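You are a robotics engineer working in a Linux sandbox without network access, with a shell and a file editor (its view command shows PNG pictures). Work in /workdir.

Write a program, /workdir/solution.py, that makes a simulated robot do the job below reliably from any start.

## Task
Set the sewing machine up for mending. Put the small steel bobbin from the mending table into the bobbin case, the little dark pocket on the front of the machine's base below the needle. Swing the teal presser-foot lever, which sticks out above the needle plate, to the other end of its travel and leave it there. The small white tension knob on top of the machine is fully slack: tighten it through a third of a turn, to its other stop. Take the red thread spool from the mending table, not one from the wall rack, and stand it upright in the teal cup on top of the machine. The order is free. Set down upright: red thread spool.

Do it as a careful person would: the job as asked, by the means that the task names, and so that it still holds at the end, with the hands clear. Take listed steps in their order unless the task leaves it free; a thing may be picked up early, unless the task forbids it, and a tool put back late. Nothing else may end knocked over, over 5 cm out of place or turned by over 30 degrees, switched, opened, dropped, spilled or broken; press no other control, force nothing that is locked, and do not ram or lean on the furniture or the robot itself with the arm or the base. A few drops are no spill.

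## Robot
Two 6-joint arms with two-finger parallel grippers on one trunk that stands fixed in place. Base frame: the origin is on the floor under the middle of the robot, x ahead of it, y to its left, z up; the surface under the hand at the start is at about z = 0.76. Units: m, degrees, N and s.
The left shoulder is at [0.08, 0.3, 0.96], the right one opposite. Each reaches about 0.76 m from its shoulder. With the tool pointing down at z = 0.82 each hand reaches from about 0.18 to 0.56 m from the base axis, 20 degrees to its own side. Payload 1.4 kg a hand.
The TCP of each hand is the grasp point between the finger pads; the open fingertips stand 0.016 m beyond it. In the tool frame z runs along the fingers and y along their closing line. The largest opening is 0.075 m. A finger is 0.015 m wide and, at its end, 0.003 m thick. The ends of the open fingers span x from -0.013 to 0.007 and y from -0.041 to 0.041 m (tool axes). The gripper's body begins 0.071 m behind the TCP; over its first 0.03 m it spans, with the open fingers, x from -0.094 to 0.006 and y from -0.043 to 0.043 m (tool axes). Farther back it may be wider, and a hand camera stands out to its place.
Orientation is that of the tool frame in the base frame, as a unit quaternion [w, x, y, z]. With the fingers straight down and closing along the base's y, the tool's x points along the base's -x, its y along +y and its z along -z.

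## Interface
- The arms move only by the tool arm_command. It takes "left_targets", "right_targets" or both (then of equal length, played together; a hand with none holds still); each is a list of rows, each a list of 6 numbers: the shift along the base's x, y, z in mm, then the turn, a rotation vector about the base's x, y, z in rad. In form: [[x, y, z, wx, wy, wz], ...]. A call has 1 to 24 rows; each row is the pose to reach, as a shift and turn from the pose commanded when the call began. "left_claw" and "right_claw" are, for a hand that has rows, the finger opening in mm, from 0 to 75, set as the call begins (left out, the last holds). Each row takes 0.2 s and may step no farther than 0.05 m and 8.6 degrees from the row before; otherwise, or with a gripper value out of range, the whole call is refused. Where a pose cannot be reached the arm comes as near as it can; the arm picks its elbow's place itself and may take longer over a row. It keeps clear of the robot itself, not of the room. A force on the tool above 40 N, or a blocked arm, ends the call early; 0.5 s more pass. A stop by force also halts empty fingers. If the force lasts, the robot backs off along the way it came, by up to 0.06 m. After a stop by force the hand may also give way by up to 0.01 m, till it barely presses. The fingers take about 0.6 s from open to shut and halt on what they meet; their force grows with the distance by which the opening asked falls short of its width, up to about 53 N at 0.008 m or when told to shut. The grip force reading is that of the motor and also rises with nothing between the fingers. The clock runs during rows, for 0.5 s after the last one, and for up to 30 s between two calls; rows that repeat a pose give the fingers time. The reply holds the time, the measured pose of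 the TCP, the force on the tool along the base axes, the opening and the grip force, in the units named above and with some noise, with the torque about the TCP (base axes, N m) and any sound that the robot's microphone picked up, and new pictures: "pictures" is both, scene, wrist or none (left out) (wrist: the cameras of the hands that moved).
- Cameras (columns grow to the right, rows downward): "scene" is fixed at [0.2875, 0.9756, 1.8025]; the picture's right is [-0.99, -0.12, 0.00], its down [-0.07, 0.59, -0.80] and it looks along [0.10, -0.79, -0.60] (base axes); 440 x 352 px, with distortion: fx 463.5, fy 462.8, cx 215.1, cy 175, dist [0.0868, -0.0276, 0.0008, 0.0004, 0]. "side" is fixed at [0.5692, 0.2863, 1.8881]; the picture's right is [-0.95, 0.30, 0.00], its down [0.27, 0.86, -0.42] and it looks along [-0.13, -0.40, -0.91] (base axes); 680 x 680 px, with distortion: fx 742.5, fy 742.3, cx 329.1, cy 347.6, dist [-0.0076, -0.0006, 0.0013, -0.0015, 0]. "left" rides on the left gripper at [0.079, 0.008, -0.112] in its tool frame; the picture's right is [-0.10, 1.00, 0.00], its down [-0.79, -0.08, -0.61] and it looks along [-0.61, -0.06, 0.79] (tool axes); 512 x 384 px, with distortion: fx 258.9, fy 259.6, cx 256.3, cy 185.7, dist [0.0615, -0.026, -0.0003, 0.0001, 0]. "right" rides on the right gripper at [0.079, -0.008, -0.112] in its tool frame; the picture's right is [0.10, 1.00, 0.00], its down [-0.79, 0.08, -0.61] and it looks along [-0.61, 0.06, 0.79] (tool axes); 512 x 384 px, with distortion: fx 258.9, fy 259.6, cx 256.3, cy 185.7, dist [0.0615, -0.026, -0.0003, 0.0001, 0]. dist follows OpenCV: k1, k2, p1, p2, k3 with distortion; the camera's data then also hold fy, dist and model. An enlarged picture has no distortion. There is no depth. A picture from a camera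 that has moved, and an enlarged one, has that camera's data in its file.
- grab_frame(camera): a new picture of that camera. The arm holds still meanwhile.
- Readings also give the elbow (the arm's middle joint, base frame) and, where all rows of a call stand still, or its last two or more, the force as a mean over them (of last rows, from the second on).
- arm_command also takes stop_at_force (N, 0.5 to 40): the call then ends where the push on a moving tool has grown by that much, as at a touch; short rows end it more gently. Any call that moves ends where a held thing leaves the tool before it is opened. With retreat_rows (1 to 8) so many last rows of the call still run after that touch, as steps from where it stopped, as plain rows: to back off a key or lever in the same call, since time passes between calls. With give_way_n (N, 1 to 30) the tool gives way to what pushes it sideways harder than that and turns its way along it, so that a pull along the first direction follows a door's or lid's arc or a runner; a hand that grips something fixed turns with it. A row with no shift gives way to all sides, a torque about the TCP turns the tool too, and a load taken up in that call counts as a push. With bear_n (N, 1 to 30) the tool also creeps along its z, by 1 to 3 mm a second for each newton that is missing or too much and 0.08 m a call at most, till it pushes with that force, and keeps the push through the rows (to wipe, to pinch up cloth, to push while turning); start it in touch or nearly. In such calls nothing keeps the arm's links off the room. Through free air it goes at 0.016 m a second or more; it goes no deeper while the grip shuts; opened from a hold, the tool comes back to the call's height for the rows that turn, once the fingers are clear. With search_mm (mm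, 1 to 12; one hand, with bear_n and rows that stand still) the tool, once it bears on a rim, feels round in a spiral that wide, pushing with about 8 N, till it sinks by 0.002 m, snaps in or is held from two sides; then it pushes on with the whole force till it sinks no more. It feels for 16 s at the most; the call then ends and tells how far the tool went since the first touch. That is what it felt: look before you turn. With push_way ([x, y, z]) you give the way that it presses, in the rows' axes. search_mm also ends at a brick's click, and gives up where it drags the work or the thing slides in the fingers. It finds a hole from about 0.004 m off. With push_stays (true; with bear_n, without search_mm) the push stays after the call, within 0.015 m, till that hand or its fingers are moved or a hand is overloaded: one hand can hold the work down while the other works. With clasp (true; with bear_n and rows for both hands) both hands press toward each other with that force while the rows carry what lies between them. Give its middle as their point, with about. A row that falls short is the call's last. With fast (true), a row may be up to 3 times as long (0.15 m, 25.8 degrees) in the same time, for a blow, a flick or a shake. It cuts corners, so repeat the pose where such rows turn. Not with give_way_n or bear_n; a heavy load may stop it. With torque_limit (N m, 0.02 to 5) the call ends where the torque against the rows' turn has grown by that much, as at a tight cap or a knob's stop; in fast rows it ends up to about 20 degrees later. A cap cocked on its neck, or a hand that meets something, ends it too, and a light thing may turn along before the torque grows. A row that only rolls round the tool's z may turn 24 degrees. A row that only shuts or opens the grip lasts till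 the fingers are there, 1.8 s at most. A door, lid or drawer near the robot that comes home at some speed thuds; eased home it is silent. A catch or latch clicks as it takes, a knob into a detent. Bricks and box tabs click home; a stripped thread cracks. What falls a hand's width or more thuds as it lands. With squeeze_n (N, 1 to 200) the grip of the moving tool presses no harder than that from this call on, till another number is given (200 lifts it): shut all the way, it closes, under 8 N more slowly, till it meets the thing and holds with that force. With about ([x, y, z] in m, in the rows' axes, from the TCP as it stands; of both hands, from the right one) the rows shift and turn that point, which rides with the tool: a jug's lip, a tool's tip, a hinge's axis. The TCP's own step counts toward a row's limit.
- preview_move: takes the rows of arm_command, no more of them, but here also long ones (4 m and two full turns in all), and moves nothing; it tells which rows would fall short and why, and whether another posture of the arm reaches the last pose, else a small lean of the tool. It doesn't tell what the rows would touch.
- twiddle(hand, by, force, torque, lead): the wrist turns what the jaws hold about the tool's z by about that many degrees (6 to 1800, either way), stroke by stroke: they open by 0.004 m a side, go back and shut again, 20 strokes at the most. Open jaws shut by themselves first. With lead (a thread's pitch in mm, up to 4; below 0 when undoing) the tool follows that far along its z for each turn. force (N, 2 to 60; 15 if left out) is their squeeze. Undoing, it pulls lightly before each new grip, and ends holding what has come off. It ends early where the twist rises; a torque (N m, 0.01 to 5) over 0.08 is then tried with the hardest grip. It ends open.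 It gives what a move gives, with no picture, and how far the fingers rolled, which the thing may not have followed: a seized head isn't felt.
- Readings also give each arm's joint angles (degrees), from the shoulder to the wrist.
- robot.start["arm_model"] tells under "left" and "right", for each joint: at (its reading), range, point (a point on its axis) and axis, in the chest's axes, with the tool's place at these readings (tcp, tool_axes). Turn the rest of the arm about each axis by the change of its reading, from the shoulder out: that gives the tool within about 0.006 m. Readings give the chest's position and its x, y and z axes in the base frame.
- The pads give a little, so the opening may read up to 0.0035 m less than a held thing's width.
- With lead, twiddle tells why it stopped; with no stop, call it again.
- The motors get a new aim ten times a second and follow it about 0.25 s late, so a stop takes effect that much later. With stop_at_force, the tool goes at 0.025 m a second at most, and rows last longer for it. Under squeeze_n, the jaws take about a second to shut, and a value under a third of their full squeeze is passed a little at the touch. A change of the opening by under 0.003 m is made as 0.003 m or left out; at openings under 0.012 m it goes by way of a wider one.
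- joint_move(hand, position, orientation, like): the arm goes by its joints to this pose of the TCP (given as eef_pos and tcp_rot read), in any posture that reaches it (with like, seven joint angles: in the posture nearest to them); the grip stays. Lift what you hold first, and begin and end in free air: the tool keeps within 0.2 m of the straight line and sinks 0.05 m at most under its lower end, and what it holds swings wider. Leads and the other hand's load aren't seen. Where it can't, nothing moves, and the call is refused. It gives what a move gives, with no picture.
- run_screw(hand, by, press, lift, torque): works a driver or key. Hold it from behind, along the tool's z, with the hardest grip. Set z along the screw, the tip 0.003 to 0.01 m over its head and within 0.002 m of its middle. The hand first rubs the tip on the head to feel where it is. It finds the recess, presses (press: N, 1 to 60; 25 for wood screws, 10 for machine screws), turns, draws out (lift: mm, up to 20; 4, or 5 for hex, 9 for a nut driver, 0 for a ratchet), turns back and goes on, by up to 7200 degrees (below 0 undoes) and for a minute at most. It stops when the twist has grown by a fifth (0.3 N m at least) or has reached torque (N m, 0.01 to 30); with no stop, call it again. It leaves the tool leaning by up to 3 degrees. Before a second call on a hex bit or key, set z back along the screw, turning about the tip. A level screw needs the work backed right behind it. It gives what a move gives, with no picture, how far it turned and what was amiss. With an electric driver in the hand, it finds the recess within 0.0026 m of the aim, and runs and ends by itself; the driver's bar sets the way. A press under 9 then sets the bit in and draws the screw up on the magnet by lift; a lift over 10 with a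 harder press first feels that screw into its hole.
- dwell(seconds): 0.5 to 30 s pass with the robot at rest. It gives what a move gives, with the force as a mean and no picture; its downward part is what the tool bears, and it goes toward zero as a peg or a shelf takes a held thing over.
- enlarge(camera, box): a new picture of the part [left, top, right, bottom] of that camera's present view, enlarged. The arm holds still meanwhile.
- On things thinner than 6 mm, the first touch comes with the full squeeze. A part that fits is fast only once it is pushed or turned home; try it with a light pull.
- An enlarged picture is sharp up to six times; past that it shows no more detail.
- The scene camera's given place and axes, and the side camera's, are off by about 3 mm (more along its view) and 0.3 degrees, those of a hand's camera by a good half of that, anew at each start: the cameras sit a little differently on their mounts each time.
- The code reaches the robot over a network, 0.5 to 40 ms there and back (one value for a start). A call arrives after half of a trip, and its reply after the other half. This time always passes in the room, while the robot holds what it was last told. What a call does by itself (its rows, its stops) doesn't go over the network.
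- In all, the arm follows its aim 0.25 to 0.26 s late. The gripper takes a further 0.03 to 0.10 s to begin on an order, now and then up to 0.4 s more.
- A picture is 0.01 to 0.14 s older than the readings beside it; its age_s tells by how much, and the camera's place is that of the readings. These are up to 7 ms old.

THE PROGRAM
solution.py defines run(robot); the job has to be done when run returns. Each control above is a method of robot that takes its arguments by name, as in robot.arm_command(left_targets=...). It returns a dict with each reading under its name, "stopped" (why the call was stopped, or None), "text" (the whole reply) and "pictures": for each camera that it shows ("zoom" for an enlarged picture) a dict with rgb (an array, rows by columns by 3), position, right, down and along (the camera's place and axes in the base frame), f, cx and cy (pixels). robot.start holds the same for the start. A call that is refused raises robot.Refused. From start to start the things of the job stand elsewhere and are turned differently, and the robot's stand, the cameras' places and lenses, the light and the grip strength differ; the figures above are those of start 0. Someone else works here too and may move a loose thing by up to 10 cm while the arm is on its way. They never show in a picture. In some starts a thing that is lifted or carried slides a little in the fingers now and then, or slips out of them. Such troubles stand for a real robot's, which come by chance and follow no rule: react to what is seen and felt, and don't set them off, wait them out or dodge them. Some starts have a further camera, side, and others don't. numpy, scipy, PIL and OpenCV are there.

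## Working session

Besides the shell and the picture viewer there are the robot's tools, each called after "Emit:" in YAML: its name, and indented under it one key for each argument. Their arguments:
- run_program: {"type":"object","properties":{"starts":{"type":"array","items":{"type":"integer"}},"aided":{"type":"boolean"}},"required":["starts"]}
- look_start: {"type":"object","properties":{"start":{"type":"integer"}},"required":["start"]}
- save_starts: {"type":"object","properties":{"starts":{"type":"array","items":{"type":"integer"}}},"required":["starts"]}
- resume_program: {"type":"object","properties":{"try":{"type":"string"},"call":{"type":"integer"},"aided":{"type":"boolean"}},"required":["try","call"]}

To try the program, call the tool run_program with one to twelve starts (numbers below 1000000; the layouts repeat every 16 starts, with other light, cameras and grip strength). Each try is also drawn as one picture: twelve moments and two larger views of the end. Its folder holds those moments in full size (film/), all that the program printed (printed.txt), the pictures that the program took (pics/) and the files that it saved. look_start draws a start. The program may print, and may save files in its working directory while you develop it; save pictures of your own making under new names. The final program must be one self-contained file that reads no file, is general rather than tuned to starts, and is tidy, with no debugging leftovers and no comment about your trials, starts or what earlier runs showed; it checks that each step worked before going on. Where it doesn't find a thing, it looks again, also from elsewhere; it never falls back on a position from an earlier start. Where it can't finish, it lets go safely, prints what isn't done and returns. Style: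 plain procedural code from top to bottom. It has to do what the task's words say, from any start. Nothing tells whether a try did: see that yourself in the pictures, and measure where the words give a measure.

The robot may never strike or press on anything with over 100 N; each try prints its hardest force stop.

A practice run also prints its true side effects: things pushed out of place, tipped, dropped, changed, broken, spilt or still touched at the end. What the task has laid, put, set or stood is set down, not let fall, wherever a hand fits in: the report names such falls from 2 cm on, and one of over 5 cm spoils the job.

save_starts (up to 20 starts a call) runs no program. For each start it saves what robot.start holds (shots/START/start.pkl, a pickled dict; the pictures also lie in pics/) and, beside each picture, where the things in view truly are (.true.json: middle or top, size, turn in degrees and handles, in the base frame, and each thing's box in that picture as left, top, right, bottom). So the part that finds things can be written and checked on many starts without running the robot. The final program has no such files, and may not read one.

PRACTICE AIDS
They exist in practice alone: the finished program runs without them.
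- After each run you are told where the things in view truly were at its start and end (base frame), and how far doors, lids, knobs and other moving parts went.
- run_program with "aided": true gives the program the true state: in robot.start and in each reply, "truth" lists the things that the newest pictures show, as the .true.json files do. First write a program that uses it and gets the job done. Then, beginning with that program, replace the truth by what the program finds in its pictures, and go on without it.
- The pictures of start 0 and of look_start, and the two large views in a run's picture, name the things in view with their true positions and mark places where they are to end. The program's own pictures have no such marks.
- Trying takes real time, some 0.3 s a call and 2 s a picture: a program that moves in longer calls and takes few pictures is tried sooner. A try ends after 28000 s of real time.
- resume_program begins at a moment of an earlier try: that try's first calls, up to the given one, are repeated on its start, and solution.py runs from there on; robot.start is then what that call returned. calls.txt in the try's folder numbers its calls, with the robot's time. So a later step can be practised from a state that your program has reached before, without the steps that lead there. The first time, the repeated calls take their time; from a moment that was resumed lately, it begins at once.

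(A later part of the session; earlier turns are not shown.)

```bash
cd /workdir && cat src/a_geometry.py src/b_vision.py
```

```text
"""Set the sewing machine up for mending.

All places are given in the machine's frame, in metres: the origin is on the table under the
middle of the machine's base, x points from its front to its back, y to its needle end, z up.
The arms' readings are some way off, so each hand camera keeps matching the machine's outline
and from that tells where its hand truly is.
"""
from types import SimpleNamespace as Record

import cv2
import numpy as np
from scipy.spatial import ConvexHull
from scipy.spatial.transform import Rotation


class Trouble(Exception):
    """A step cannot go on as planned."""


# ---------------------------------------------------------------- geometry

UP = np.array([0.0, 0.0, 1.0])
inverse = np.linalg.inv
length = np.linalg.norm


def frame(position=(0, 0, 0), turn=(0, 0, 0)):
    pose = np.eye(4)
    pose[:3, :3] = cv2.Rodrigues(np.array(turn, float))[0]
    pose[:3, 3] = position
    return pose


def apply(pose, points):
    return np.asarray(points) @ pose[:3, :3].T + pose[:3, 3]


def difference(goal, pose):
    """Shift and rotation vector that lead from pose to goal."""
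    turn = Rotation.from_matrix(goal[:3, :3] @ pose[:3, :3].T).as_rotvec()
    return np.r_[goal[:3, 3] - pose[:3, 3], turn]


def shifted(pose, shift, turn=(0, 0, 0)):
    result = frame(turn=turn) @ pose
    result[:3, 3] = pose[:3, 3] + shift
    return result


def hand_pose(place, yaw, tilt, point=(0, 0, 0)):
    """Tool pose with level jaws that brings a point of the tool to a place.

    The fingers point down at tilt 0 and level at tilt 90, towards the heading yaw (degrees).
    """
    pose = frame(place, np.radians(yaw) * UP) @ frame(turn=(0, np.radians(180 - tilt), 0))
    return pose @ frame(-np.array(point))


def rounded(x0, x1, y0, y1, radius=0.0):
    """Corner points of a rounded rectangle."""
    centres = [(x1 - radius, y1 - radius), (x0 + radius, y1 - radius),
               (x0 + radius, y0 + radius), (x1 - radius, y0 + radius)]
    angles = np.linspace(0, np.pi / 2, 7 if radius else 1)
    return np.array([(x + radius * np.cos(a + k * np.pi / 2), y + radius * np.sin(a + k * np.pi / 2))
                     for k, (x, y) in enumerate(centres) for a in angles])


def circle(x, y, radius):
    angles = np.arange(28) * np.pi / 14
    return np.c_[x + radius * np.cos(angles), y + radius * np.sin(angles)]


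def solid(axis, *sections):
    """Corner points in metres of a convex body, from (level, section) pairs in millimetres."""
    return np.vstack([np.insert(section, axis, level, axis=1) for level, section in sections]) / 1000


def prism(axis, low, high, section):
    return solid(axis, (low, section), (high, section))


def faces(bodies):
    return [ConvexHull(body).equations for body in bodies]


# ---------------------------------------------------------------- the things of the job
# A shape is a convex body and the colour channel in which it stands out from what is around it.

TABLE_HEIGHT = 0.76
ROBOT_STAND = np.array([[-0.2, -0.46, 0.7], [0.165, 0.46, 0.9]])
KNOB = np.array([0.010, 0.060, 0.290])
KNOB_HEIGHT = 0.024
CUP_FLOOR = np.array([0.020, -0.090, 0.294])
CUP_DEPTH = 0.018
CASE_FLOOR = np.array([-0.105, 0.146, 0.034])
CASE_DEPTH = 0.013
LEVER_PIVOT = np.array([0.0, 0.102, 0.188])
LEVER_LENGTH = 0.080
LEVER_TRAVEL = 35.0
POINTER_SLACK, POINTER_TIGHT = 60.0, -60.0

CASE = prism(2, 32.3, 45.6, rounded(-121.3, -88.7, 130.3, 161.6, 8.5))
MACHINE = [
    ("any", CASE),
    ("dark", solid(2, (45.9, rounded(-118.7, -91.3, 131.8, 160.1, 7.5)))),
    ("teal", solid(0, (-48.1, rounded(-50, 160, 236, 262)))),
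    ("teal", solid(2, (290.5, rounded(3.3, 36.7, -106.7, -73.3, 10.5)),
                   (296.5, rounded(-0.55, 40.55, -110.55, -69.45, 14.4)),
                   (311.6, rounded(-0.55, 40.55, -110.55, -69.45, 14.4)))),
    ("teal", prism(0, -60, -70, circle(-125, 140, 19.4))),
    ("teal", solid(1, (-195, circle(10, 240, 39.3)), (-209, circle(10, 240, 39.3)),
                   (-214.8, circle(10, 240, 33.4)))),
    ("red", solid(0, (-92.8, rounded(-158.4, -141.6, 24.4, 47.9)))),
    ("green", prism(0, -46.2, -42.6, rounded(137.5, 158.5, 172.5, 187.5, 2))),
    ("dark", solid(2, (70.5, rounded(-49.7, 40.5, 99.8, 185)))),
    ("plain", solid(2, (1.7, rounded(-90, 90, -195, 195, 24.5)), (62, rounded(-90, 90, -195, 195, 24.5)),
                    (70, rounded(-85.5, 85.5, -190.5, 190.5, 20)))),
    ("seam", np.array([[-0.0904, -0.165, 0.0139], [-0.0904, 0.165, 0.0139]])),
]
MACHINE_BOXES = [prism(2, 4, 68, rounded(-86, 86, -188, 188)), prism(2, 60, 205, rounded(-55, 65, -180, -70)),
                 prism(2, 205, 281, rounded(-45, 60, -175, 165)), prism(2, 205, 289, rounded(-37, 55, -175, 160)),
                 prism(2, 160, 205, rounded(-38, 55, 118, 168))]
MACHINE_BLOCKS = faces(MACHINE_BOXES)
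FITTINGS = [CASE, prism(2, 135, 195, rounded(-92, 0, 90, 114)), prism(2, 118, 162, rounded(-72, -50, -147, -103))]
PADDLE = [("teal", prism(2, -3.4, 3.4, rounded(-91.7, -68.6, -9.4, 9.4, 3)))]


def disc(channel, low, high, radius):
    return channel, prism(2, low, high, circle(0, 0, radius))


SPOOL_BODY = [disc("red", 5.1, 50.7, 13.5), disc("any", 50.7, 55.2, 14.75), disc("any", 0.5, 5.1, 14.75)]
BOBBIN_BODY = [disc("any", 10.6, 11.7, 10.17), disc("any", 1.1, 10.6, 8.98), disc("any", 0, 1.1, 10.17)]
BOBBIN_FACES = [disc(channel, level, level + 0.05, radius)
                for level in (11.65, 0) for channel, radius in (("any", 10.17), ("dark", 2.8))]
TIP = (0.006, 0, 0.016)

# spot: height and radius of the thing's coloured part; axle: height of its axis when it lies;
# table_tilt: the most tilt of the hand at which the hand's camera stays off the table;
# rights_from: the most lean from which the thing comes to stand by itself.
SPOOL = Record(name="red spool", colour="red", height=0.055, radius=0.015, axle=0.0143, spot=(0.025, 0.013),
               shapes=SPOOL_BODY, blocks=faces(body for _, body in SPOOL_BODY),
               grip_height=0.040, grip_point=(0, 0, 0.003), opening=0.060, widths=(0.020, 0.060),
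               table_tilt=62, rights_from=22, floor=CUP_FLOOR, depth=CUP_DEPTH, seated_shapes=SPOOL_BODY[:2],
               holder=faces([prism(2, -4, 20, rounded(-20, 20, -20, 20))]))
BOBBIN = Record(name="bobbin", colour="grey", height=0.0117, radius=0.0103, axle=0.009, spot=(0.012, 0.0103),
                shapes=BOBBIN_BODY + BOBBIN_FACES, blocks=faces(body for _, body in BOBBIN_BODY),
                grip_height=0.005, grip_point=TIP, opening=0.045, widths=(0.006, 0.023),
                table_tilt=48, rights_from=45, floor=CASE_FLOOR, depth=CASE_DEPTH, seated_shapes=BOBBIN_FACES[:2],
                holder=[])


def bulk(thing, margin):
    """The hull of a loose thing with a margin round it."""
    return prism(2, -1000 * margin, 1000 * (thing.height + margin), circle(0, 0, 1000 * (thing.radius + margin)))


def finger_tips(gap):
    """The ends of both fingers in the tool frame."""
    tip = solid(2, (16, rounded(-5, 6, 0, 2.5)), (-8, rounded(-25, 6, 1.5, 6.5)))
    return [("dark", (tip + [0, gap / 2, 0]) * [1, side, 1]) for side in (-1, 1)]


def gripper_bodies(gap):
    """Generous hulls of the fingers and the palm in the tool frame."""
    finger = solid(2, (18, rounded(-7, 7, -1.2, 4)), (-8, rounded(-27, 8, 0, 8)),
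                   (-58, rounded(-90, 8, 2, 34)), (-68, rounded(-90, 8, 2, 34)))
    palm = prism(2, -60, -75, rounded(-90, 12, -60, 60))
    return [(finger + [0, gap / 2, 0]) * [1, side, 1] for side in (-1, 1)] + [palm]


# ---------------------------------------------------------------- pictures and outline matching

RANDOM = np.random.default_rng(0)


def project(picture, points):
    """Pixels of points that are given in the camera's frame."""
    return points[..., :2] / np.maximum(points[..., 2:], 1e-3) * picture.focal + picture.centre


def sample(image, pixels):
    pixels = np.atleast_2d(pixels[..., 0]), np.atleast_2d(pixels[..., 1])
    return cv2.remap(image, pixels[0].astype("f4"), pixels[1].astype("f4"), cv2.INTER_LINEAR,
                     borderMode=cv2.BORDER_REPLICATE)


def colour_channels(rgb):
    image = cv2.GaussianBlur(rgb.astype("f4"), (0, 0), 0.8)
    some = image[::4, ::4].reshape(-1, 3)
    neutral = (some.mean(1) > 90) & (np.ptp(some, axis=1) < 0.22 * some.mean(1))
    white = np.median(some[neutral], 0) if neutral.mean() > 0.03 else np.full(3, 160.0)
    red, green, blue = cv2.split(image * (160 / white).astype("f4"))
    light = (red + green + blue) / 3
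    return {"teal": np.clip(np.minimum((green + blue) / 2 - red, 2 * (green - red)), 0, None),
            "red": np.clip(red - green - 1.3 * np.abs(green - blue), 0, None),
            "green": 1.5 * np.clip(green - np.maximum(red, blue), 0, None),
            "plain": -np.abs((green + blue) / 2 - red),
            "dark": -light, "seam": light, "any": cv2.merge([light, red - blue])}


def prepare(raw):
    """An undistorted picture with its camera's data; blind marks pixels that are not to be used."""
    rgb = raw["rgb"]
    height, width = rgb.shape[:2]
    focal, centre = np.array([raw["f"], raw.get("fy", raw["f"])]), np.array([raw["cx"], raw["cy"]])
    blind = np.zeros((height, width), "f4")
    if raw.get("dist") is not None:
        lens = np.array([[focal[0], 0, centre[0]], [0, focal[1], centre[1]], [0, 0, 1]])
        u, v = cv2.initUndistortRectifyMap(lens, np.array(raw["dist"], float), None, lens,
                                           (width, height), cv2.CV_32FC1)
        rgb = cv2.remap(rgb, u, v, cv2.INTER_CUBIC, borderMode=cv2.BORDER_REPLICATE)
        blind[(u < 1) | (v < 1) | (u > width - 2) | (v > height - 2)] = 1
    blind[[0, 1, -2, -1], :] = blind[:, [0, 1, -2, -1]] = 1
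    pose = frame(raw["position"])
    pose[:3, :3] = Rotation.from_matrix(np.c_[raw["right"], raw["down"], raw["along"]]).as_matrix()
    return Record(rgb=rgb, focal=focal, centre=centre, pose=pose, blind=blind,
                  channels=colour_channels(rgb))


def cover(picture, view, bodies, margin=0):
    """The pixels that convex bodies cover; view leads from their frame to the camera's."""
    mask = np.zeros(picture.blind.shape, "u1")
    for body in bodies:
        points = apply(view, body)
        if (points[:, 2] > 0.01).sum() > 2:
            pixels = np.clip(project(picture, points[points[:, 2] > 0.01]), -9000, 9000)
            cv2.fillConvexPoly(mask, cv2.convexHull(pixels.round().astype("i4")), 1)
    return cv2.dilate(mask, np.ones((2 * margin + 1,) * 2, "u1")).astype("f4")


def blinded(picture, mask):
    return Record(**dict(vars(picture), blind=np.maximum(picture.blind, mask)))


def behind_blocks(eye, points, blocks):
    """Which points are hidden from the eye by convex blocks that are given by their faces."""
    hidden = np.zeros(len(points), bool)
    for planes in blocks:
        slopes = (eye - points) @ planes[:, :3].T + 1e-12
        cuts = -(points @ planes[:, :3].T + planes[:, 3] + 0.0002) / slopes
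        hidden |= np.where(slopes < 0, cuts, 0).max(1).clip(0) < np.where(slopes > 0, cuts, 1).min(1).clip(None, 1)
    return hidden


def outline(picture, view, shapes, blocks, spacing=6.0, border=0):
    """Points along the shapes' silhouettes: (channel, points, outward normals in the picture).

    Flat shapes that are seen edge-on and thin end faces that are turned away are left out.
    """
    eye = inverse(view)[:3, 3]
    size = np.array(picture.blind.shape[::-1])
    result = []
    for channel, body in shapes:
        towards = np.clip(eye, body.min(0), body.max(0)) - eye
        flat = np.ptp(body, axis=0) == 0
        if length(towards) < 0.005 or (flat.sum() == 1 and abs(towards[flat][0]) < 0.2 * length(towards)):
            continue
        if 0 < np.ptp(body[:, 2]) < 0.0001 and behind_blocks(eye, body.mean(0)[None], blocks)[0]:
            continue
        ring = body
        if len(body) > 2:
            across = np.linalg.svd(towards[None])[2][1]
            axes = np.array([across, np.cross(towards / length(towards), across)])
            seen = (body - eye) @ axes.T / ((body - eye) @ towards)[:, None]
            hull = cv2.convexHull((seen * 100).astype("f4"), returnPoints=False)[:, 0]
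            ring = body[np.r_[hull, hull[0]]]
        run = np.r_[0, np.cumsum(length(np.diff(ring, axis=0), axis=1))]
        along = np.linspace(0, run[-1], 500)
        points = np.array([np.interp(along, run, column) for column in ring.T]).T
        in_camera = apply(view, points)
        pixels = project(picture, in_camera)
        steps = np.diff(pixels, axis=0)
        usable = (in_camera[1:, 2] > 0.03) & (np.abs(pixels[1:] - size / 2) < size / 2 + border).all(1)
        usable &= ~behind_blocks(eye, points[1:], blocks)
        if not border:
            usable &= sample(picture.blind, pixels[1:])[0] == 0
        travelled = np.cumsum(length(steps, axis=1) * usable)
        chosen = np.flatnonzero(np.diff(travelled // np.clip(travelled[-1] / 16, 2.0, spacing))) + 1
        if len(chosen):
            normals = steps[chosen][:, ::-1] * [1, -1] / length(steps[chosen], axis=1)[:, None]
            result.append((channel, (points[chosen] + points[chosen + 1]) / 2, normals))
    return result


def contrast(fall):
    """A channel's fall across an edge; a channel of two layers counts a change either way."""
    return length(fall, axis=2) if fall.ndim == 3 else fall


def find_edges(picture, channel, pixels, normals, reach):
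    """The best edge within reach along each normal, and whether it is a clear one."""
    offsets = np.arange(-reach - 2, reach + 2.01, 0.5)
    lines = pixels[:, None] + offsets[None, :, None] * normals[:, None]
    aside = normals[:, None, ::-1] * [1.5, -1.5]
    profile = sum(sample(picture.channels[channel], lines + k * aside) for k in (-1, 0, 1)) / 3
    if channel == "seam":
        strength, least = np.minimum(profile[:, :-6], profile[:, 6:]) - profile[:, 3:-3], 3
    else:
        strength, least = contrast(profile[:, :-6] - profile[:, 6:]), 8
    offsets = offsets[3:-3]
    best = np.argmax((strength * (1 - 0.4 * (offsets / reach) ** 2))[:, 1:-1], 1) + 1
    for _ in range(3):
        before, peak, after = (strength[np.arange(len(best)), best + k] for k in (-1, 0, 1))
        best = np.clip(best + (after > peak) - (before > peak), 1, len(offsets) - 2)
    before, peak, after = (strength[np.arange(len(best)), best + k] for k in (-1, 0, 1))
    fine = np.clip((before - after) / np.minimum(before - 2 * peak + after, -1e-6), -1, 1) / 4
    found = pixels + (offsets[best] + fine)[:, None] * normals
    clear = (peak > least) & (peak >= before) & (peak >= after) & (sample(picture.blind, found)[0] == 0)
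    return found, clear


def twists(view_of, values):
    """How the shapes shift and turn in their own frame with each of the values."""
    back = inverse(view_of(values))
    return np.array([difference(back @ view_of(values + 1e-5 * unit), np.eye(4)) / 1e-5
                     for unit in np.eye(len(values))]).T


def search_widely(picture, shapes, blocks, view_of, mean, covariance, tries):
    """Likely values, found by scoring random guesses against ever less blurred edges."""
    view = view_of(mean)
    parts = outline(picture, view, [s for s in shapes if s[0] != "seam"], blocks, 10.0, 80)
    root = np.linalg.cholesky(covariance)
    twist = twists(view_of, mean) @ root
    basis = np.linalg.svd(twist, full_matrices=False)[2]
    guesses = RANDOM.standard_normal((tries, len(basis))) * 1.2
    for blur, spread in ((7, 0.25), (4, 0.1), (2, 0.04), (1.2, 0.0)):
        moves = guesses @ basis @ twist.T
        turns = view[:3, :3] @ Rotation.from_rotvec(moves[:, 3:]).as_matrix()
        shifts = apply(view, moves[:, :3])
        score, slopes = -0.3 * (guesses ** 2).sum(1), {}
        for channel, points, normals in parts:
            if channel not in slopes:
                soft = cv2.GaussianBlur(picture.channels[channel], (0, 0), blur)
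                slopes[channel] = [cv2.Sobel(soft, -1, *way) * blur / 96 for way in ((1, 0), (0, 1))]
            pixels = project(picture, points @ turns.transpose(0, 2, 1) + shifts[:, None])
            fall = -sum(np.einsum("gp...,p->gp...", sample(slope, pixels), n) for slope, n in zip(slopes[channel], normals.T))
            seen = np.clip(contrast(fall), 0, 1) * (1 - sample(picture.blind, pixels))
            score += seen.sum(1) * (1.0 if channel in ("teal", "red", "green") else 0.4)
        best = guesses[np.argsort(-score)[:60]]
        guesses = np.vstack([best, np.repeat(best, 40, 0) + spread * RANDOM.standard_normal((2400, len(basis)))])
    return mean + root @ (best[0] @ basis)


def match(picture, shapes, blocks, view_of, mean, covariance, tries=0, reach=8):
    """Update a belief about some values so that the shapes, seen by view_of(values), fit the picture.

    The result tells how many outline points lie on an edge (hits) and which share of all they are.
    """
    values = search_widely(picture, shapes, blocks, view_of, mean, covariance, tries) if tries else mean
    twist = twists(view_of, values)
    prior = information = inverse(covariance)
    hits = total = 0
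    for reach in (reach, 0.6 * reach + 1, 3.0, 3.0):
        view = view_of(values)
        parts = outline(picture, view, shapes, blocks)
        if not parts:
            break
        edges = [find_edges(picture, channel, project(picture, apply(view, points)), normals, reach)
                 for channel, points, normals in parts]
        points, normals = (np.vstack([part[k] for part in parts]) for k in (1, 2))
        found, clear = (np.concatenate([edge[k] for edge in edges]) for k in (0, 1))
        for _ in range(4):
            view = view_of(values)
            seen = apply(view, points)
            miss = ((found - project(picture, seen)) * normals).sum(1)
            scale = picture.focal[0] / np.maximum(seen[:, 2], 0.02)
            slope = np.c_[normals, -(normals * seen[:, :2]).sum(1) / seen[:, 2]] * scale[:, None]
            slope = slope @ view[:3, :3]
            jacobian = np.c_[slope, np.cross(points, slope)] @ twist
            weight = clear / (1 + (3 * miss / reach) ** 2) ** 2 / (0.8 + (0.0004 * scale) ** 2)
            information = prior + jacobian.T @ (jacobian * weight[:, None])
            values = values + np.linalg.solve(information, jacobian.T @ (weight * miss) - prior @ (values - mean))
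        hits, total = (clear & (np.abs(miss) < 1.0 + 0.0002 * scale)).sum(), len(miss)
    return Record(values=values, covariance=inverse(information), hits=hits, share=hits / max(total, 1),
                  surprise=np.sqrt((values - mean) @ prior @ (values - mean)))
```

```bash
cd /workdir && cat src/c_arm.py src/d_motion.py
```

```text
# ---------------------------------------------------------------- where an arm truly is
# An arm's belief holds the errors of its readings: joint offsets, flex under the arm's weight,
# the place of its base, its camera's mount, and a play in the joints that changes as it moves.

OFFSET, FLEX, BASE, MOUNT, PLAY = slice(0, 6), slice(6, 12), slice(12, 15), slice(15, 21), slice(21, 27)
THING = slice(27, 30)
PLAY_SPREAD = np.radians([0.2, 0.1, 0.15, 0.2, 0.2, 0.15])
LINK_MASSES = np.array([1.4, 1.0, 0.45, 0.35, 0.6])
FRICTION_LAG = np.radians([0.22, 0.65, 0.5, 0.45, 0.35, 0.3])


def chain(arm, angles):
    """The tool's pose and the joints' points and axes, in the base frame."""
    pose, points, axes = np.eye(4), [], []
    for point, axis, turn in zip(arm.points, arm.axes, angles - arm.rest):
        points.append(apply(pose, point))
        axes.append(pose[:3, :3] @ axis)
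        step = frame(turn=axis * turn)
        step[:3, 3] = point - step[:3, :3] @ point
        pose = pose @ step
    return pose @ arm.tool, np.array(points), np.array(axes)


def tool_jacobian(arm, angles):
    pose, points, axes = chain(arm, angles)
    return np.vstack([np.cross(axes, pose[:3, 3] - points).T, axes.T])


def base_pose(arm, angles, belief):
    """Where the tool truly is in the base frame when the joints read these angles."""
    tool, points, axes = chain(arm, angles)
    centres = np.array([(points[1] + points[2]) / 2, (points[2] + points[3]) / 2, points[4], points[5],
                        apply(tool, (-0.04, 0, -0.085))])
    carried = np.triu(np.ones((6, 5)), -1) * LINK_MASSES
    levers = carried @ centres - carried.sum(1)[:, None] * points
    torques = 9.81 * (levers[:, 0] * axes[:, 1] - levers[:, 1] * axes[:, 0])
    errors = belief[OFFSET] + belief[PLAY] + belief[FLEX] * torques
    return frame(belief[BASE]) @ chain(arm, angles + errors)[0]


def tool_pose(arm, belief=None):
    """Where the tool truly is in the machine's frame."""
    return inverse(arm.machine) @ base_pose(arm, arm.angles, arm.belief if belief is None else belief)


def solve(arm, pose_of, goal, angles):
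    """Joint angles near the given ones at which pose_of gives the goal, or None."""
    for _ in range(40):
        miss = difference(goal, pose_of(angles))
        if length(miss) < 2e-5:
            return angles
        step = np.linalg.lstsq(tool_jacobian(arm, angles), miss, rcond=1e-3)[0]
        angles = angles + step / max(1, np.abs(step).max() / 0.3)
    return None


def posture(arm, goal, angles=None):
    """The readings at which the tool is at a goal in the machine's frame; None if out of easy reach."""
    angles = solve(arm, lambda q: base_pose(arm, q, arm.belief), arm.machine @ goal,
                   arm.angles if angles is None else angles)
    if angles is None or (angles < arm.limits[:, 0]).any() or (angles > arm.limits[:, 1]).any():
        return None
    return angles


def take_readings(arm, reply):
    w, x, y, z = reply[arm.side + "_tcp_rot"]
    arm.read_pose = frame(reply[arm.side + "_eef_pos"], Rotation.from_quat([x, y, z, w]).as_rotvec())
    arm.gap = reply[arm.side + "_finger_gap"]
    coarse = np.radians(reply[arm.side + "_joint angles"])[arm.joints]
    fine = solve(arm, lambda q: chain(arm, q)[0], arm.read_pose, coarse)
    angles = coarse if fine is None else fine
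    keep = np.ones(len(arm.belief))
    keep[PLAY] = 0.97 * np.exp(-np.abs(angles - arm.angles).max() / np.radians(12))
    arm.angles, arm.belief, arm.covariance = angles, arm.belief * keep, arm.covariance * np.outer(keep, keep)
    arm.covariance[PLAY, PLAY] += np.diag((1 - keep[PLAY] ** 2) * PLAY_SPREAD ** 2)


def new_arm(robot, side, machine):
    start, model = robot.start, robot.start["arm_model"][side]
    chest = frame(start["chest position"], Rotation.from_matrix(np.transpose(start["chest axes"])).as_rotvec())
    joints = np.flatnonzero(length(model["axis"], axis=1) > 0.5)
    axes = np.array(model["axis"])[joints] @ chest[:3, :3].T
    limits = np.radians(np.array(model["range"])[joints] + [4, -4])
    limits[2, 0] = np.radians(26)
    belief = np.zeros(30)
    belief[OFFSET], belief[FLEX] = np.radians([[0, -2, 0.8, 0, 0, 0], [0, 0.07, 0.14, 0.42, 0, 0]])
    spread = np.r_[np.radians([1.2, 1.2, 1.2, 4, 2.5, 3, 0.01, 0.04, 0.06, 0.15, 0.3, 0.3]), [0.006] * 3,
                   0.0015, 0.0015, 0.0025, [0.003] * 3, PLAY_SPREAD, [1] * 3]
    arm = Record(robot=robot, side=side, machine=machine, joints=joints, limits=limits,
                 points=apply(chest, np.array(model["point"])[joints]), axes=axes / length(axes, axis=1)[:, None],
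                 rest=np.radians(model["at"])[joints], angles=np.radians(model["at"])[joints],
                 tool=chest @ frame(model["tcp"], Rotation.from_matrix(np.transpose(model["tool_axes"])).as_rotvec()),
                 belief=belief, covariance=np.diag(spread ** 2), lag=np.array([-FRICTION_LAG, FRICTION_LAG]),
                 way=np.zeros(6), lead=np.zeros(6), was_stopped=False, load=None, obstacles=[])
    take_readings(arm, start)
    arm.command = arm.read_pose
    arm.rest_pose = shifted(arm.read_pose, (-0.05, 0, 0.1), (0, -0.35, 0))
    # In the arm's first pose the place of the TCP is read about right, whatever the offsets are.
    arm.belief[BASE] = difference(arm.read_pose, base_pose(arm, arm.angles, arm.belief))[:3]
    coupling = np.eye(30)
    coupling[BASE, OFFSET] = -tool_jacobian(arm, arm.angles)[:3]
    arm.covariance = coupling @ arm.covariance @ coupling.T
    return arm


def camera_view(arm, picture, belief):
    """The transform from the machine's frame to that of the hand's camera."""
    return inverse(tool_pose(arm, belief) @ camera_mount(arm, picture, belief))


def camera_mount(arm, picture, belief):
    return inverse(arm.read_pose) @ picture.pose @ frame(belief[MOUNT][:3], belief[MOUNT][3:])


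def without_gripper(arm, picture, more=()):
    bodies = gripper_bodies(arm.gap) + list(more)
    return blinded(picture, cover(picture, inverse(camera_mount(arm, picture, arm.belief)), bodies, 1))


def find_fingers(arm, picture):
    """Learn from the open fingers' outline how the camera sits on the hand."""
    fit = match(picture, finger_tips(arm.gap), [], lambda belief: inverse(camera_mount(arm, picture, belief)),
                arm.belief, arm.covariance)
    if fit.hits >= 14 and fit.surprise < 5:
        arm.belief, arm.covariance = fit.values, fit.covariance


def find_machine(arm, picture, tries=0):
    """Learn from the machine's outline where the hand is; tells whether it was seen clearly."""
    held = [apply(arm.load.pose, bulk(arm.load.thing, 0.003))] if arm.load else []
    fit = match(without_gripper(arm, picture, held), MACHINE, MACHINE_BLOCKS,
                lambda belief: camera_view(arm, picture, belief), arm.belief, arm.covariance, tries)
    clear = fit.hits >= (60 if tries else 15) and fit.share > (0.4 if tries else 0.3) and fit.surprise < 6
    if clear:
        arm.belief, arm.covariance = fit.values, fit.covariance
    return clear


def find_load(arm, picture):
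    """Learn from its outline how the held thing sits between the fingers, even if it has slid."""
    thing, view = arm.load.thing, inverse(camera_mount(arm, picture, arm.belief))
    picture = without_gripper(arm, picture) if thing is SPOOL else picture

    grip = apply(arm.load.pose, thing.grip_height * UP)

    def pose_of(values):
        return frame(grip + values[:3], values[3:]) @ frame(-grip) @ arm.load.pose

    def fit_within(shift, turn, tries):
        return match(picture, thing.shapes, thing.blocks, lambda values: view @ pose_of(values), np.zeros(6),
                     np.diag([shift, 0.001, shift, 0.015, turn, 0.015]) ** 2, tries, 6)

    fit = fit_within(0.0015, 0.02, 2000)
    print("    load fit", fit.values * [1000, 1000, 1000, 57, 57, 57], fit.hits, round(fit.share, 2), round(fit.surprise, 1))
    if fit.share < 0.75:
        wide = fit_within(0.005, 0.15, 12000)
        print("    load fit wide", wide.values * [1000, 1000, 1000, 57, 57, 57], wide.hits, round(wide.share, 2), round(wide.surprise, 1))
        fit = wide if wide.share > fit.share + 0.1 else fit
    arm.load.seen = fit.share > 0.5 and fit.hits >= 15
    if arm.load.seen:
        arm.load.pose = pose_of(fit.values)


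# ---------------------------------------------------------------- moving and looking

def play(arm, commands, **options):
    """Send tool poses to the arm as rows."""
    for first in range(0, len(commands), 24):
        part = commands[first:first + 24]
        rows = [(difference(pose, arm.command) * np.repeat([1000, 1], 3)).tolist() for pose in part]
        reply = arm.robot.arm_command(**{arm.side + "_targets": rows}, **options)
        take_readings(arm, reply)
        arm.command = part[-1]
        if reply["stopped"]:
            arm.command, arm.was_stopped = chain(arm, arm.angles + arm.lead)[0], True
            raise Trouble(f"the {arm.side} arm was stopped: {reply['stopped']}")


def renew_command(arm):
    """After a stop the commanded pose is only roughly known, so give the arm a definite one, in free air."""
    x, y, z, w = Rotation.from_matrix(arm.command[:3, :3]).as_quat()
    like = np.zeros(7)
    like[arm.joints] = np.degrees(arm.angles)
    take_readings(arm, arm.robot.joint_move(hand=arm.side, position=arm.command[:3, 3].tolist(),
                                            orientation=[w, x, y, z], like=like.tolist()))
    arm.was_stopped = False


def follow(arm, postures, free=True):
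    """Lead the joints through postures, each commanded ahead by what its friction holds it back.

    A joint that goes on the same way keeps its present lead; one that turns back gets the usual one.
    """
    path = np.array([arm.angles] + postures)
    way, commands = arm.way.copy(), []
    for row in range(1, len(path)):
        for joint, ahead in enumerate((path[row:] - path[row - 1]).T):
            moving = ahead[np.abs(ahead) > np.radians(0.1)]
            way[joint] = np.sign(moving[0]) if len(moving) else way[joint]
        usual = (arm.lag[0] * (1 - way) + arm.lag[1] * (1 + way)) / 2
        lead = np.where(way == arm.way, arm.lead, usual)
        commands.append(chain(arm, path[row] + lead)[0])
    arm.way, arm.lead = way, usual
    play(arm, commands + commands[-1:])
    behind = path[-1] - arm.angles
    if free:
        unusual = np.clip(lead + behind - usual, -0.012, 0.012)
        arm.lead = usual + unusual
        for joint in np.flatnonzero(way * (arm.angles - path[max(0, len(path) - 5)]) > 0.025):
            arm.lag[int(way[joint] > 0), joint] += 0.3 * unusual[joint]
    return behind


def way_points(start, goal, step):
    """Poses along the straight line from start to goal, about a step apart."""
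    change = difference(goal, start)
    count = int(max(length(change[:3]), 0.25 * length(change[3:])) / step) + 1
    return [shifted(start, change[:3] * part, change[3:] * part) for part in np.arange(1, count + 1) / count]


def plan(arm, goals, step=0.025):
    """The postures along straight lines through the goals, or None if one is out of reach."""
    postures = [arm.angles]
    for start, goal in zip([tool_pose(arm)] + goals, goals):
        for pose in way_points(start, goal, step):
            postures.append(posture(arm, pose, postures[-1]))
            if postures[-1] is None:
                return None
    return postures[1:]


def move(arm, *goals, step=0.025, free=True):
    postures = plan(arm, list(goals), step)
    if postures is None:
        raise Trouble(f"the {arm.side} arm does not reach")
    return follow(arm, postures, free)


def settle(arm, goal, point=(0, 0, 0), tolerance=0.001, axes=(1, 1, 1)):
    """Bring a point of the tool to where the goal has it, mostly by the light joints of the wrist."""
    for _ in range(6):
        pose = tool_pose(arm)
        miss = np.r_[(apply(goal, point) - apply(pose, point)) * axes, difference(goal, pose)[3:]]
        if length(miss[:3]) < tolerance:
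            break
        jacobian = np.kron(np.eye(2), arm.machine[:3, :3].T) @ tool_jacobian(arm, arm.angles)
        jacobian[:3] += np.cross(jacobian[3:].T, pose[:3, :3] @ point).T
        weights = np.r_[axes, 0.02, 0.02, 0.02]
        effort = np.diag([0.04, 0.12, 0.08, 0.01, 0.01, 0.03])
        change = np.linalg.lstsq(np.vstack([jacobian * weights[:, None], effort]),
                                 np.r_[miss * weights, np.zeros(6)], rcond=None)[0]
        follow(arm, [arm.angles + change * part for part in (0.5, 1)])
    return length((apply(goal, point) - apply(tool_pose(arm), point)) * axes)


def set_grip(arm, opening, squeeze=200):
    """Open or shut the fingers (metres) while the arm holds still; gives the gap they come to."""
    play(arm, [arm.command] * 7, squeeze_n=squeeze, **{arm.side + "_claw": 1000 * opening})
    return arm.gap


def snapshot(robot, camera):
    return prepare(robot.grab_frame(camera=camera)["pictures"][camera])


def close_up(robot, camera, picture, point, radius):
    """An enlargement round a point that is given in the frame of the picture's camera."""
    size = np.array(picture.blind.shape[::-1])
    half = size / size[1] * np.clip(radius * picture.focal[0] / max(point[2], 0.02), size[1] / 10, size[1] / 2.2)
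    middle = np.clip(project(picture, point), half, size - half)
    box = np.r_[middle - half, middle + half].round().astype(int).tolist()
    return prepare(robot.enlarge(camera=camera, box=box)["pictures"]["zoom"])


def look(arm, tries=0):
    """Take a picture with the hand's camera and learn from the machine in it where the hand is."""
    picture = snapshot(arm.robot, arm.side)
    picture.placed = find_machine(arm, picture, tries)
    return picture


def look_closer(arm, picture, place, radius):
    point = apply(camera_view(arm, picture, arm.belief), place)
    closer = close_up(arm.robot, arm.side, picture, point, radius)
    closer.placed = find_machine(arm, closer)
    return closer


def fixed_cameras(robot):
    return [camera for camera in ("side", "scene") if camera in robot.start["pictures"]]


def view_from(arm, camera):
    """A new picture from the hand's or a fixed camera, and the transform from the machine's frame to its own."""
    if camera == arm.side:
        picture = look(arm)
        return picture, camera_view(arm, picture, arm.belief)
    picture = snapshot(arm.robot, camera)
    return picture, inverse(picture.pose) @ arm.machine
```

```bash
cd /workdir && cat src/e_table.py src/f_job.py
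```

```text
# ---------------------------------------------------------------- finding loose things on the table

CELL = 0.002
TABLE_GRID = np.stack(np.meshgrid(np.arange(-0.36, -0.07, CELL), np.arange(-0.44, 0.48, CELL), [0.0],
                                  indexing="ij"), -1)[:, :, 0]


def coloured(picture, colour):
    """The pixels that are red, grey or white."""
    light = picture.channels["seam"] + 5
    if colour == "red":
        return picture.channels["red"] > 0.4 * light
    return (-picture.channels["plain"] < 0.22 * light) & (light > (135 if colour == "white" else 30))


def spots(picture, view, colour, height, radius, least):
    """Places on the table over which a round spot of a colour lies at that height, the clearest first."""
    pixels = project(picture, apply(view, TABLE_GRID + height * UP))
    machine = cover(picture, view, [body for _, body in MACHINE], 1)
    seen = 1 - sample(np.maximum(picture.blind, machine), pixels)
    found = sample(coloured(picture, colour).astype("f4"), pixels) * seen
    span = np.arange(-15, 16) * CELL / radius
    distance = np.hypot(*np.meshgrid(span, span))
    inner, ring = distance < 0.85, abs(distance - 1.55) < 0.25
    inner_found, inner_seen, ring_found, ring_seen = (cv2.filter2D(image, -1, kernel / kernel.sum())
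                                                      for kernel in (inner, ring) for image in (found, seen))
    score = inner_found / (inner_seen + 0.01) - ring_found / (ring_seen + 0.01)
    score = cv2.GaussianBlur(score * (inner_seen > 0.7) * (ring_seen > 0.4), (0, 0), 1)
    peaks = (score > least) & (score == cv2.dilate(score, np.ones((21, 21), "u1")))
    return TABLE_GRID[peaks][np.argsort(-score[peaks])]


def on_table(thing, lying, values):
    """The pose of a thing on the table, from the x and y of its middle and, if it lies, its heading."""
    if not lying:
        return frame((values[0], values[1], 0))
    middle = frame((values[0], values[1], thing.axle), values[2] * UP) @ frame(turn=(0, np.pi / 2, 0))
    return middle @ frame(-thing.height / 2 * UP)


def hidden_by_hand(arm, camera, picture):
    return without_gripper(arm, picture) if camera == arm.side else picture


def sightings(arm, camera, picture, view, thing):
    """How well the thing's outline, standing or lying, fits enlargements of the likely spots."""
    for place in spots(hidden_by_hand(arm, camera, picture), view, thing.colour, *thing.spot, 0.4)[:4]:
        closer = close_up(arm.robot, camera, picture, apply(view, place + thing.spot[0] * UP), 0.06)
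        closer_view = inverse(closer.pose) @ picture.pose @ view
        closer = hidden_by_hand(arm, camera, closer)
        spread = np.diag([0.3 * thing.height, 0.3 * thing.height, 0.25]) ** 2
        for lying, angle in [(False, 0)] + [(True, angle) for angle in np.arange(6) * np.pi / 6]:
            fit = match(closer, thing.shapes, thing.blocks,
                        lambda values: closer_view @ on_table(thing, lying, values), place + angle * UP, spread, 3000, 5)
            print("  candidate", camera, thing.name, lying, fit.values * [1000, 1000, 57], fit.hits, round(fit.share, 2))
            if fit.hits >= 10:
                yield Record(share=fit.share - 0.1 * lying, lying=lying, values=fit.values)
                if fit.share > 0.8 and not lying:
                    return


def other_things(picture, view, own_body):
    """The boxes of the spools and bobbins that a picture shows besides the given body."""
    picture = blinded(picture, cover(picture, view, [own_body], 1))
    return [[spot - other.radius * (1 - UP), spot + other.radius * (1 - UP) + other.height * UP]
            for other, colour in ((SPOOL, "white"), (BOBBIN, "grey"))
            for spot in spots(picture, view, colour, other.height, other.radius, 0.7)]


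def survey(arm, thing):
    """Look over the table for a thing, from several places if need be, and note what else stands about."""
    sign = 1 if arm.side == "left" else -1
    best = Record(share=0)
    for turn, (y, yaw) in enumerate(((0.13, 0), (0.0, -20), (0.23, 0), (-0.1, -30), (0.08, 25))):
        pose = hand_pose((-0.26, sign * y + 0.02, 0.2), sign * yaw, 15)
        if plan(arm, [pose]) is None:
            continue
        move(arm, pose)
        shown = []
        for camera in [arm.side] + fixed_cameras(arm.robot):
            picture, view = view_from(arm, camera)
            shown.append((hidden_by_hand(arm, camera, picture), view))
            if best.share < 0.75:
                best = max([best, *sightings(arm, camera, picture, view, thing)], key=lambda seen: seen.share)
        if best.share > 0.7 - 0.05 * turn:
            body = apply(on_table(thing, best.lying, best.values), bulk(thing, 0.008))
            arm.obstacles = [box for picture, view in shown for box in other_things(picture, view, body)]
            print("  obstacles", *[np.r_[np.mean(box, 0)[:2], box[1][2]] * 1000 for box in arm.obstacles])
            return best.lying, best.values
    raise Trouble(f"the {thing.name} is not to be seen on the table")


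def track(arm, thing, lying):
    """Refine the belief about the hand and a thing on the table; tells whether the thing is still there."""
    arm.covariance[THING, THING] += np.diag([0.002, 0.002, 0.03]) ** 2
    middle = apply(on_table(thing, lying, arm.belief[THING]), thing.height / 2 * UP)
    closer = without_gripper(arm, look_closer(arm, look(arm), middle, 0.02 + thing.height / 2))
    fit = match(closer, thing.shapes, thing.blocks,
                lambda belief: camera_view(arm, closer, belief) @ on_table(thing, lying, belief[THING]),
                arm.belief, arm.covariance, 3000, 5)
    there = fit.share > 0.5 and fit.hits >= 8 and fit.surprise < 5
    print("  track", thing.name, fit.values[THING] * [1000, 1000, 57], fit.hits, round(fit.share, 2), round(fit.surprise, 1))
    if there:
        arm.belief, arm.covariance = fit.values, fit.covariance
    return there


# ---------------------------------------------------------------- getting ready

SEARCH_MIDDLE = np.array([0.64, 0.0, TABLE_HEIGHT])
SEARCH_SPREAD = np.array([0.06, 0.1, 0.004])


def find_machine_frame(robot):
    """The machine's frame in the base frame, as a fixed camera shows it; None if none makes it out."""
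    for camera in 2 * fixed_cameras(robot):
        picture = snapshot(robot, camera)
        fit = match(picture, MACHINE, MACHINE_BLOCKS,
                    lambda values: inverse(picture.pose) @ frame(values[:3], values[3] * UP),
                    np.r_[SEARCH_MIDDLE, 0], np.diag(np.r_[SEARCH_SPREAD, 0.12]) ** 2, 25000, 5)
        if fit.hits >= 48 and fit.share > 0.35:
            return frame(fit.values[:3], fit.values[3] * UP)
    return None


def heading(arm, place):
    """The direction from the arm's shoulder to a place, in degrees."""
    way = place - apply(inverse(arm.machine), arm.points[0])
    return np.degrees(np.arctan2(way[1], way[0]))


def standby(arm, height=0.25, tilt=42):
    """A pose in free air in front of the machine."""
    place = np.array([-0.25, 0.14 if arm.side == "left" else -0.07, height])
    return hand_pose(place, 0.7 * heading(arm, place), tilt)


def park(arm):
    move(arm, inverse(arm.machine) @ arm.rest_pose)


def calibrate(arm):
    """Show the machine to the hand's camera from a few poses."""
    seen = 0
    for height, tilt in ((0.25, 42), (0.32, 58), (0.2, 30), (0.27, 35), (0.22, 50)):
        move(arm, standby(arm, height, tilt))
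        seen += look(arm, 0 if seen else 25000).placed
        if seen == 2:
            return
    raise Trouble(f"the {arm.side} camera does not make out the machine")


def get_ready(robot):
    """Find the machine and learn where each hand truly is; gives the left and the right arm."""
    machine = find_machine_frame(robot)
    arms = [new_arm(robot, side, frame(SEARCH_MIDDLE) if machine is None else machine) for side in ("left", "right")]
    for arm in arms:
        find_fingers(arm, prepare(robot.start["pictures"][arm.side]))
        park(arm)
    for arm in arms:
        if machine is None:
            arm.covariance[BASE, BASE] += np.diag(SEARCH_SPREAD) ** 2
        calibrate(arm)
        if machine is None:
            # The search has put the machine's offset down to the arm's base: hand it over to the machine.
            offset = difference(base_pose(arm, arm.rest, arm.belief), arm.tool)[:3] * (1 - UP)
            arm.belief[BASE] -= offset
            arm.machine = frame(-offset) @ arm.machine
        print("machine", arm.machine[:3, 3] * 1000)
        park(arm)
    return arms


def backed(pose, back, up):
    """The pose drawn back against the hand's heading, and raised."""
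    way = np.cross(pose[:3, 1], UP)
    return shifted(pose, up * UP - back * way / length(way))


def withdraw(arm):
    """Lift the hand clear of its work and bring it to the front of the machine."""
    for lift in (0.03, 0.02, 0.01):
        raised = shifted(tool_pose(arm), lift * UP)
        front = shifted(raised, (min(0, -0.2 - raised[0, 3]), 0, max(0, 0.1 - raised[2, 3])))
        if plan(arm, [raised, front, standby(arm)]) is not None:
            break
    move(arm, raised, step=0.008, free=False)
    move(arm, front, standby(arm))
    if arm.was_stopped:
        renew_command(arm)


# ---------------------------------------------------------------- the tension knob

def knob_pose(yaw, tilt):
    way = frame(turn=np.radians(yaw) * UP)[:3, 0]
    return hand_pose(KNOB + 0.005 * way + 0.004 * UP, yaw, tilt, TIP)


def knob_stroke(arm):
    """The widest clockwise stroke round the knob that the arm manages: (worth, tilt, first yaw, last yaw)."""
    options = [(0, 0, 0, 0)]
    yaws = np.arange(35, -36, -5) if arm.side == "left" else np.arange(45, -26, -5)
    for tilt in (60, 66, 72, 78, 84):
        reached = [yaw for yaw in yaws if posture(arm, shifted(knob_pose(yaw, tilt), 0.025 * UP)) is not None]
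        if reached:
            options.append((reached[0] - reached[-1] - 0.3 * (tilt - 60), tilt, reached[0], reached[-1]))
    return max(options)


def pointer_angle(arm):
    """Which way the red mark on top of the knob lies, in degrees; None if no camera makes it out."""
    span = np.arange(-0.028, 0.028, 0.00025)
    grid = np.stack(np.meshgrid(span, span, [KNOB_HEIGHT]), -1)[:, :, 0] + KNOB
    for camera in fixed_cameras(arm.robot) + [arm.side]:
        if camera == arm.side:
            move(arm, standby(arm, 0.44, 55))
        picture, view = view_from(arm, camera)
        closer = close_up(arm.robot, camera, picture, apply(view, grid.mean((0, 1))), 0.04)
        seen = apply(inverse(closer.pose) @ picture.pose @ view, grid)
        red = sample(closer.channels["red"], project(closer, seen)).ravel()
        if red.max() > 20:
            spread, axes = np.linalg.eigh(np.cov(grid[..., :2].reshape(-1, 2).T, aweights=(red - 0.4 * red.max()).clip(0)))
            print("  pointer", camera, red.max(), np.sqrt(spread) * 1000, (np.degrees(np.arctan2(axes[1, 1], axes[0, 1])) + 90) % 180 - 90)
            if 2 * spread[0] < spread[1] < 0.003 ** 2:
                return (np.degrees(np.arctan2(axes[1, 1], axes[0, 1])) + 90) % 180 - 90
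    return None


def turn_knob(arm):
    _, tilt, first, last = knob_stroke(arm)
    print("knob", arm.side, tilt, first, last)
    facing = np.clip(heading(arm, KNOB), last, first)
    hover = backed(knob_pose(facing, tilt), 0.07, 0.025)
    move(arm, standby(arm))
    set_grip(arm, 0.05)
    pointer = POINTER_SLACK
    for _ in range(7):
        move(arm, backed(hover, 0.06, 0.02))
        look(arm)
        move(arm, hover)
        look_closer(arm, look(arm), KNOB, 0.09)
        move(arm, backed(knob_pose(facing, tilt), 0.015, 0.02))
        move(arm, *[shifted(knob_pose(yaw, tilt), 0.02 * UP) for yaw in np.linspace(facing, first, 5)])
        look(arm)
        move(arm, knob_pose(first, tilt), step=0.005)
        settle(arm, knob_pose(first, tilt), TIP, 0.0015)
        print("  miss", difference(knob_pose(first, tilt), tool_pose(arm))[:3] * 1000)
        stroke = min(first - last, pointer - POINTER_TIGHT + 14) if 0.012 < set_grip(arm, 0, 10) < 0.032 else 0
        print("  gap", arm.gap, "stroke", stroke)
        move(arm, *[knob_pose(yaw, tilt) for yaw in np.linspace(first, first - stroke, 16)], free=False)
        set_grip(arm, 0.05)
        move(arm, shifted(knob_pose(first - stroke, tilt), 0.022 * UP), step=0.008)
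        move(arm, hover, backed(hover, 0.06, 0.02))
        seen = pointer_angle(arm)
        expected = pointer - (0.8 if seen is None else 0.9) * stroke
        pointer = expected if seen is None else seen
        if expected < POINTER_TIGHT - 3 and pointer < POINTER_TIGHT + 4:
            return
    raise Trouble("the knob did not come to its stop")


# ---------------------------------------------------------------- the presser-foot lever

def lever_frame(angle):
    return frame(LEVER_PIVOT, (0, -np.radians(angle), 0))


def lever_angle(arm, expected):
    """How far the lever is swung down, in degrees; None if it is not made out."""
    picture = look(arm)
    closer = look_closer(arm, picture, apply(lever_frame(expected), (-LEVER_LENGTH, 0, 0)), 0.06)
    view = camera_view(arm, closer, arm.belief)
    fit = match(without_gripper(arm, closer), PADDLE, [], lambda values: view @ frame(values[1:]) @ lever_frame(values[0]),
                np.array([expected, 0, 0, 0]), np.diag([20, 0.001, 0.001, 0.001]) ** 2, 3000, 5)
    print("  lever", fit.values * [1, 1000, 1000, 1000], fit.hits, round(fit.share, 2))
    return fit.values[0] if fit.share > 0.5 else None


def swing_lever(arm):
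    def pressing(angle, above=0.0):
        return hand_pose(apply(lever_frame(angle), (-LEVER_LENGTH, 0, 0.0034 + above)), -10, 60, TIP)
    watching = backed(pressing(0), 0.07, 0.03)
    move(arm, standby(arm), watching)
    set_grip(arm, 0, 20)
    for beyond in (4, 7, 10):
        lever_angle(arm, 0)
        move(arm, pressing(0, 0.012))
        settle(arm, pressing(0, 0.012), TIP, 0.002)
        behind = move(arm, *map(pressing, np.linspace(0, LEVER_TRAVEL + beyond, 14)), step=0.006, free=False)
        print("  behind", np.degrees(behind), difference(pressing(LEVER_TRAVEL + beyond), tool_pose(arm))[:3] * 1000)
        move(arm, backed(pressing(LEVER_TRAVEL, 0.015), 0.02, 0), watching)
        angle = lever_angle(arm, LEVER_TRAVEL)
        if angle is not None and angle > LEVER_TRAVEL - 2.5:
            return
    raise Trouble("the lever did not go to its end")
```

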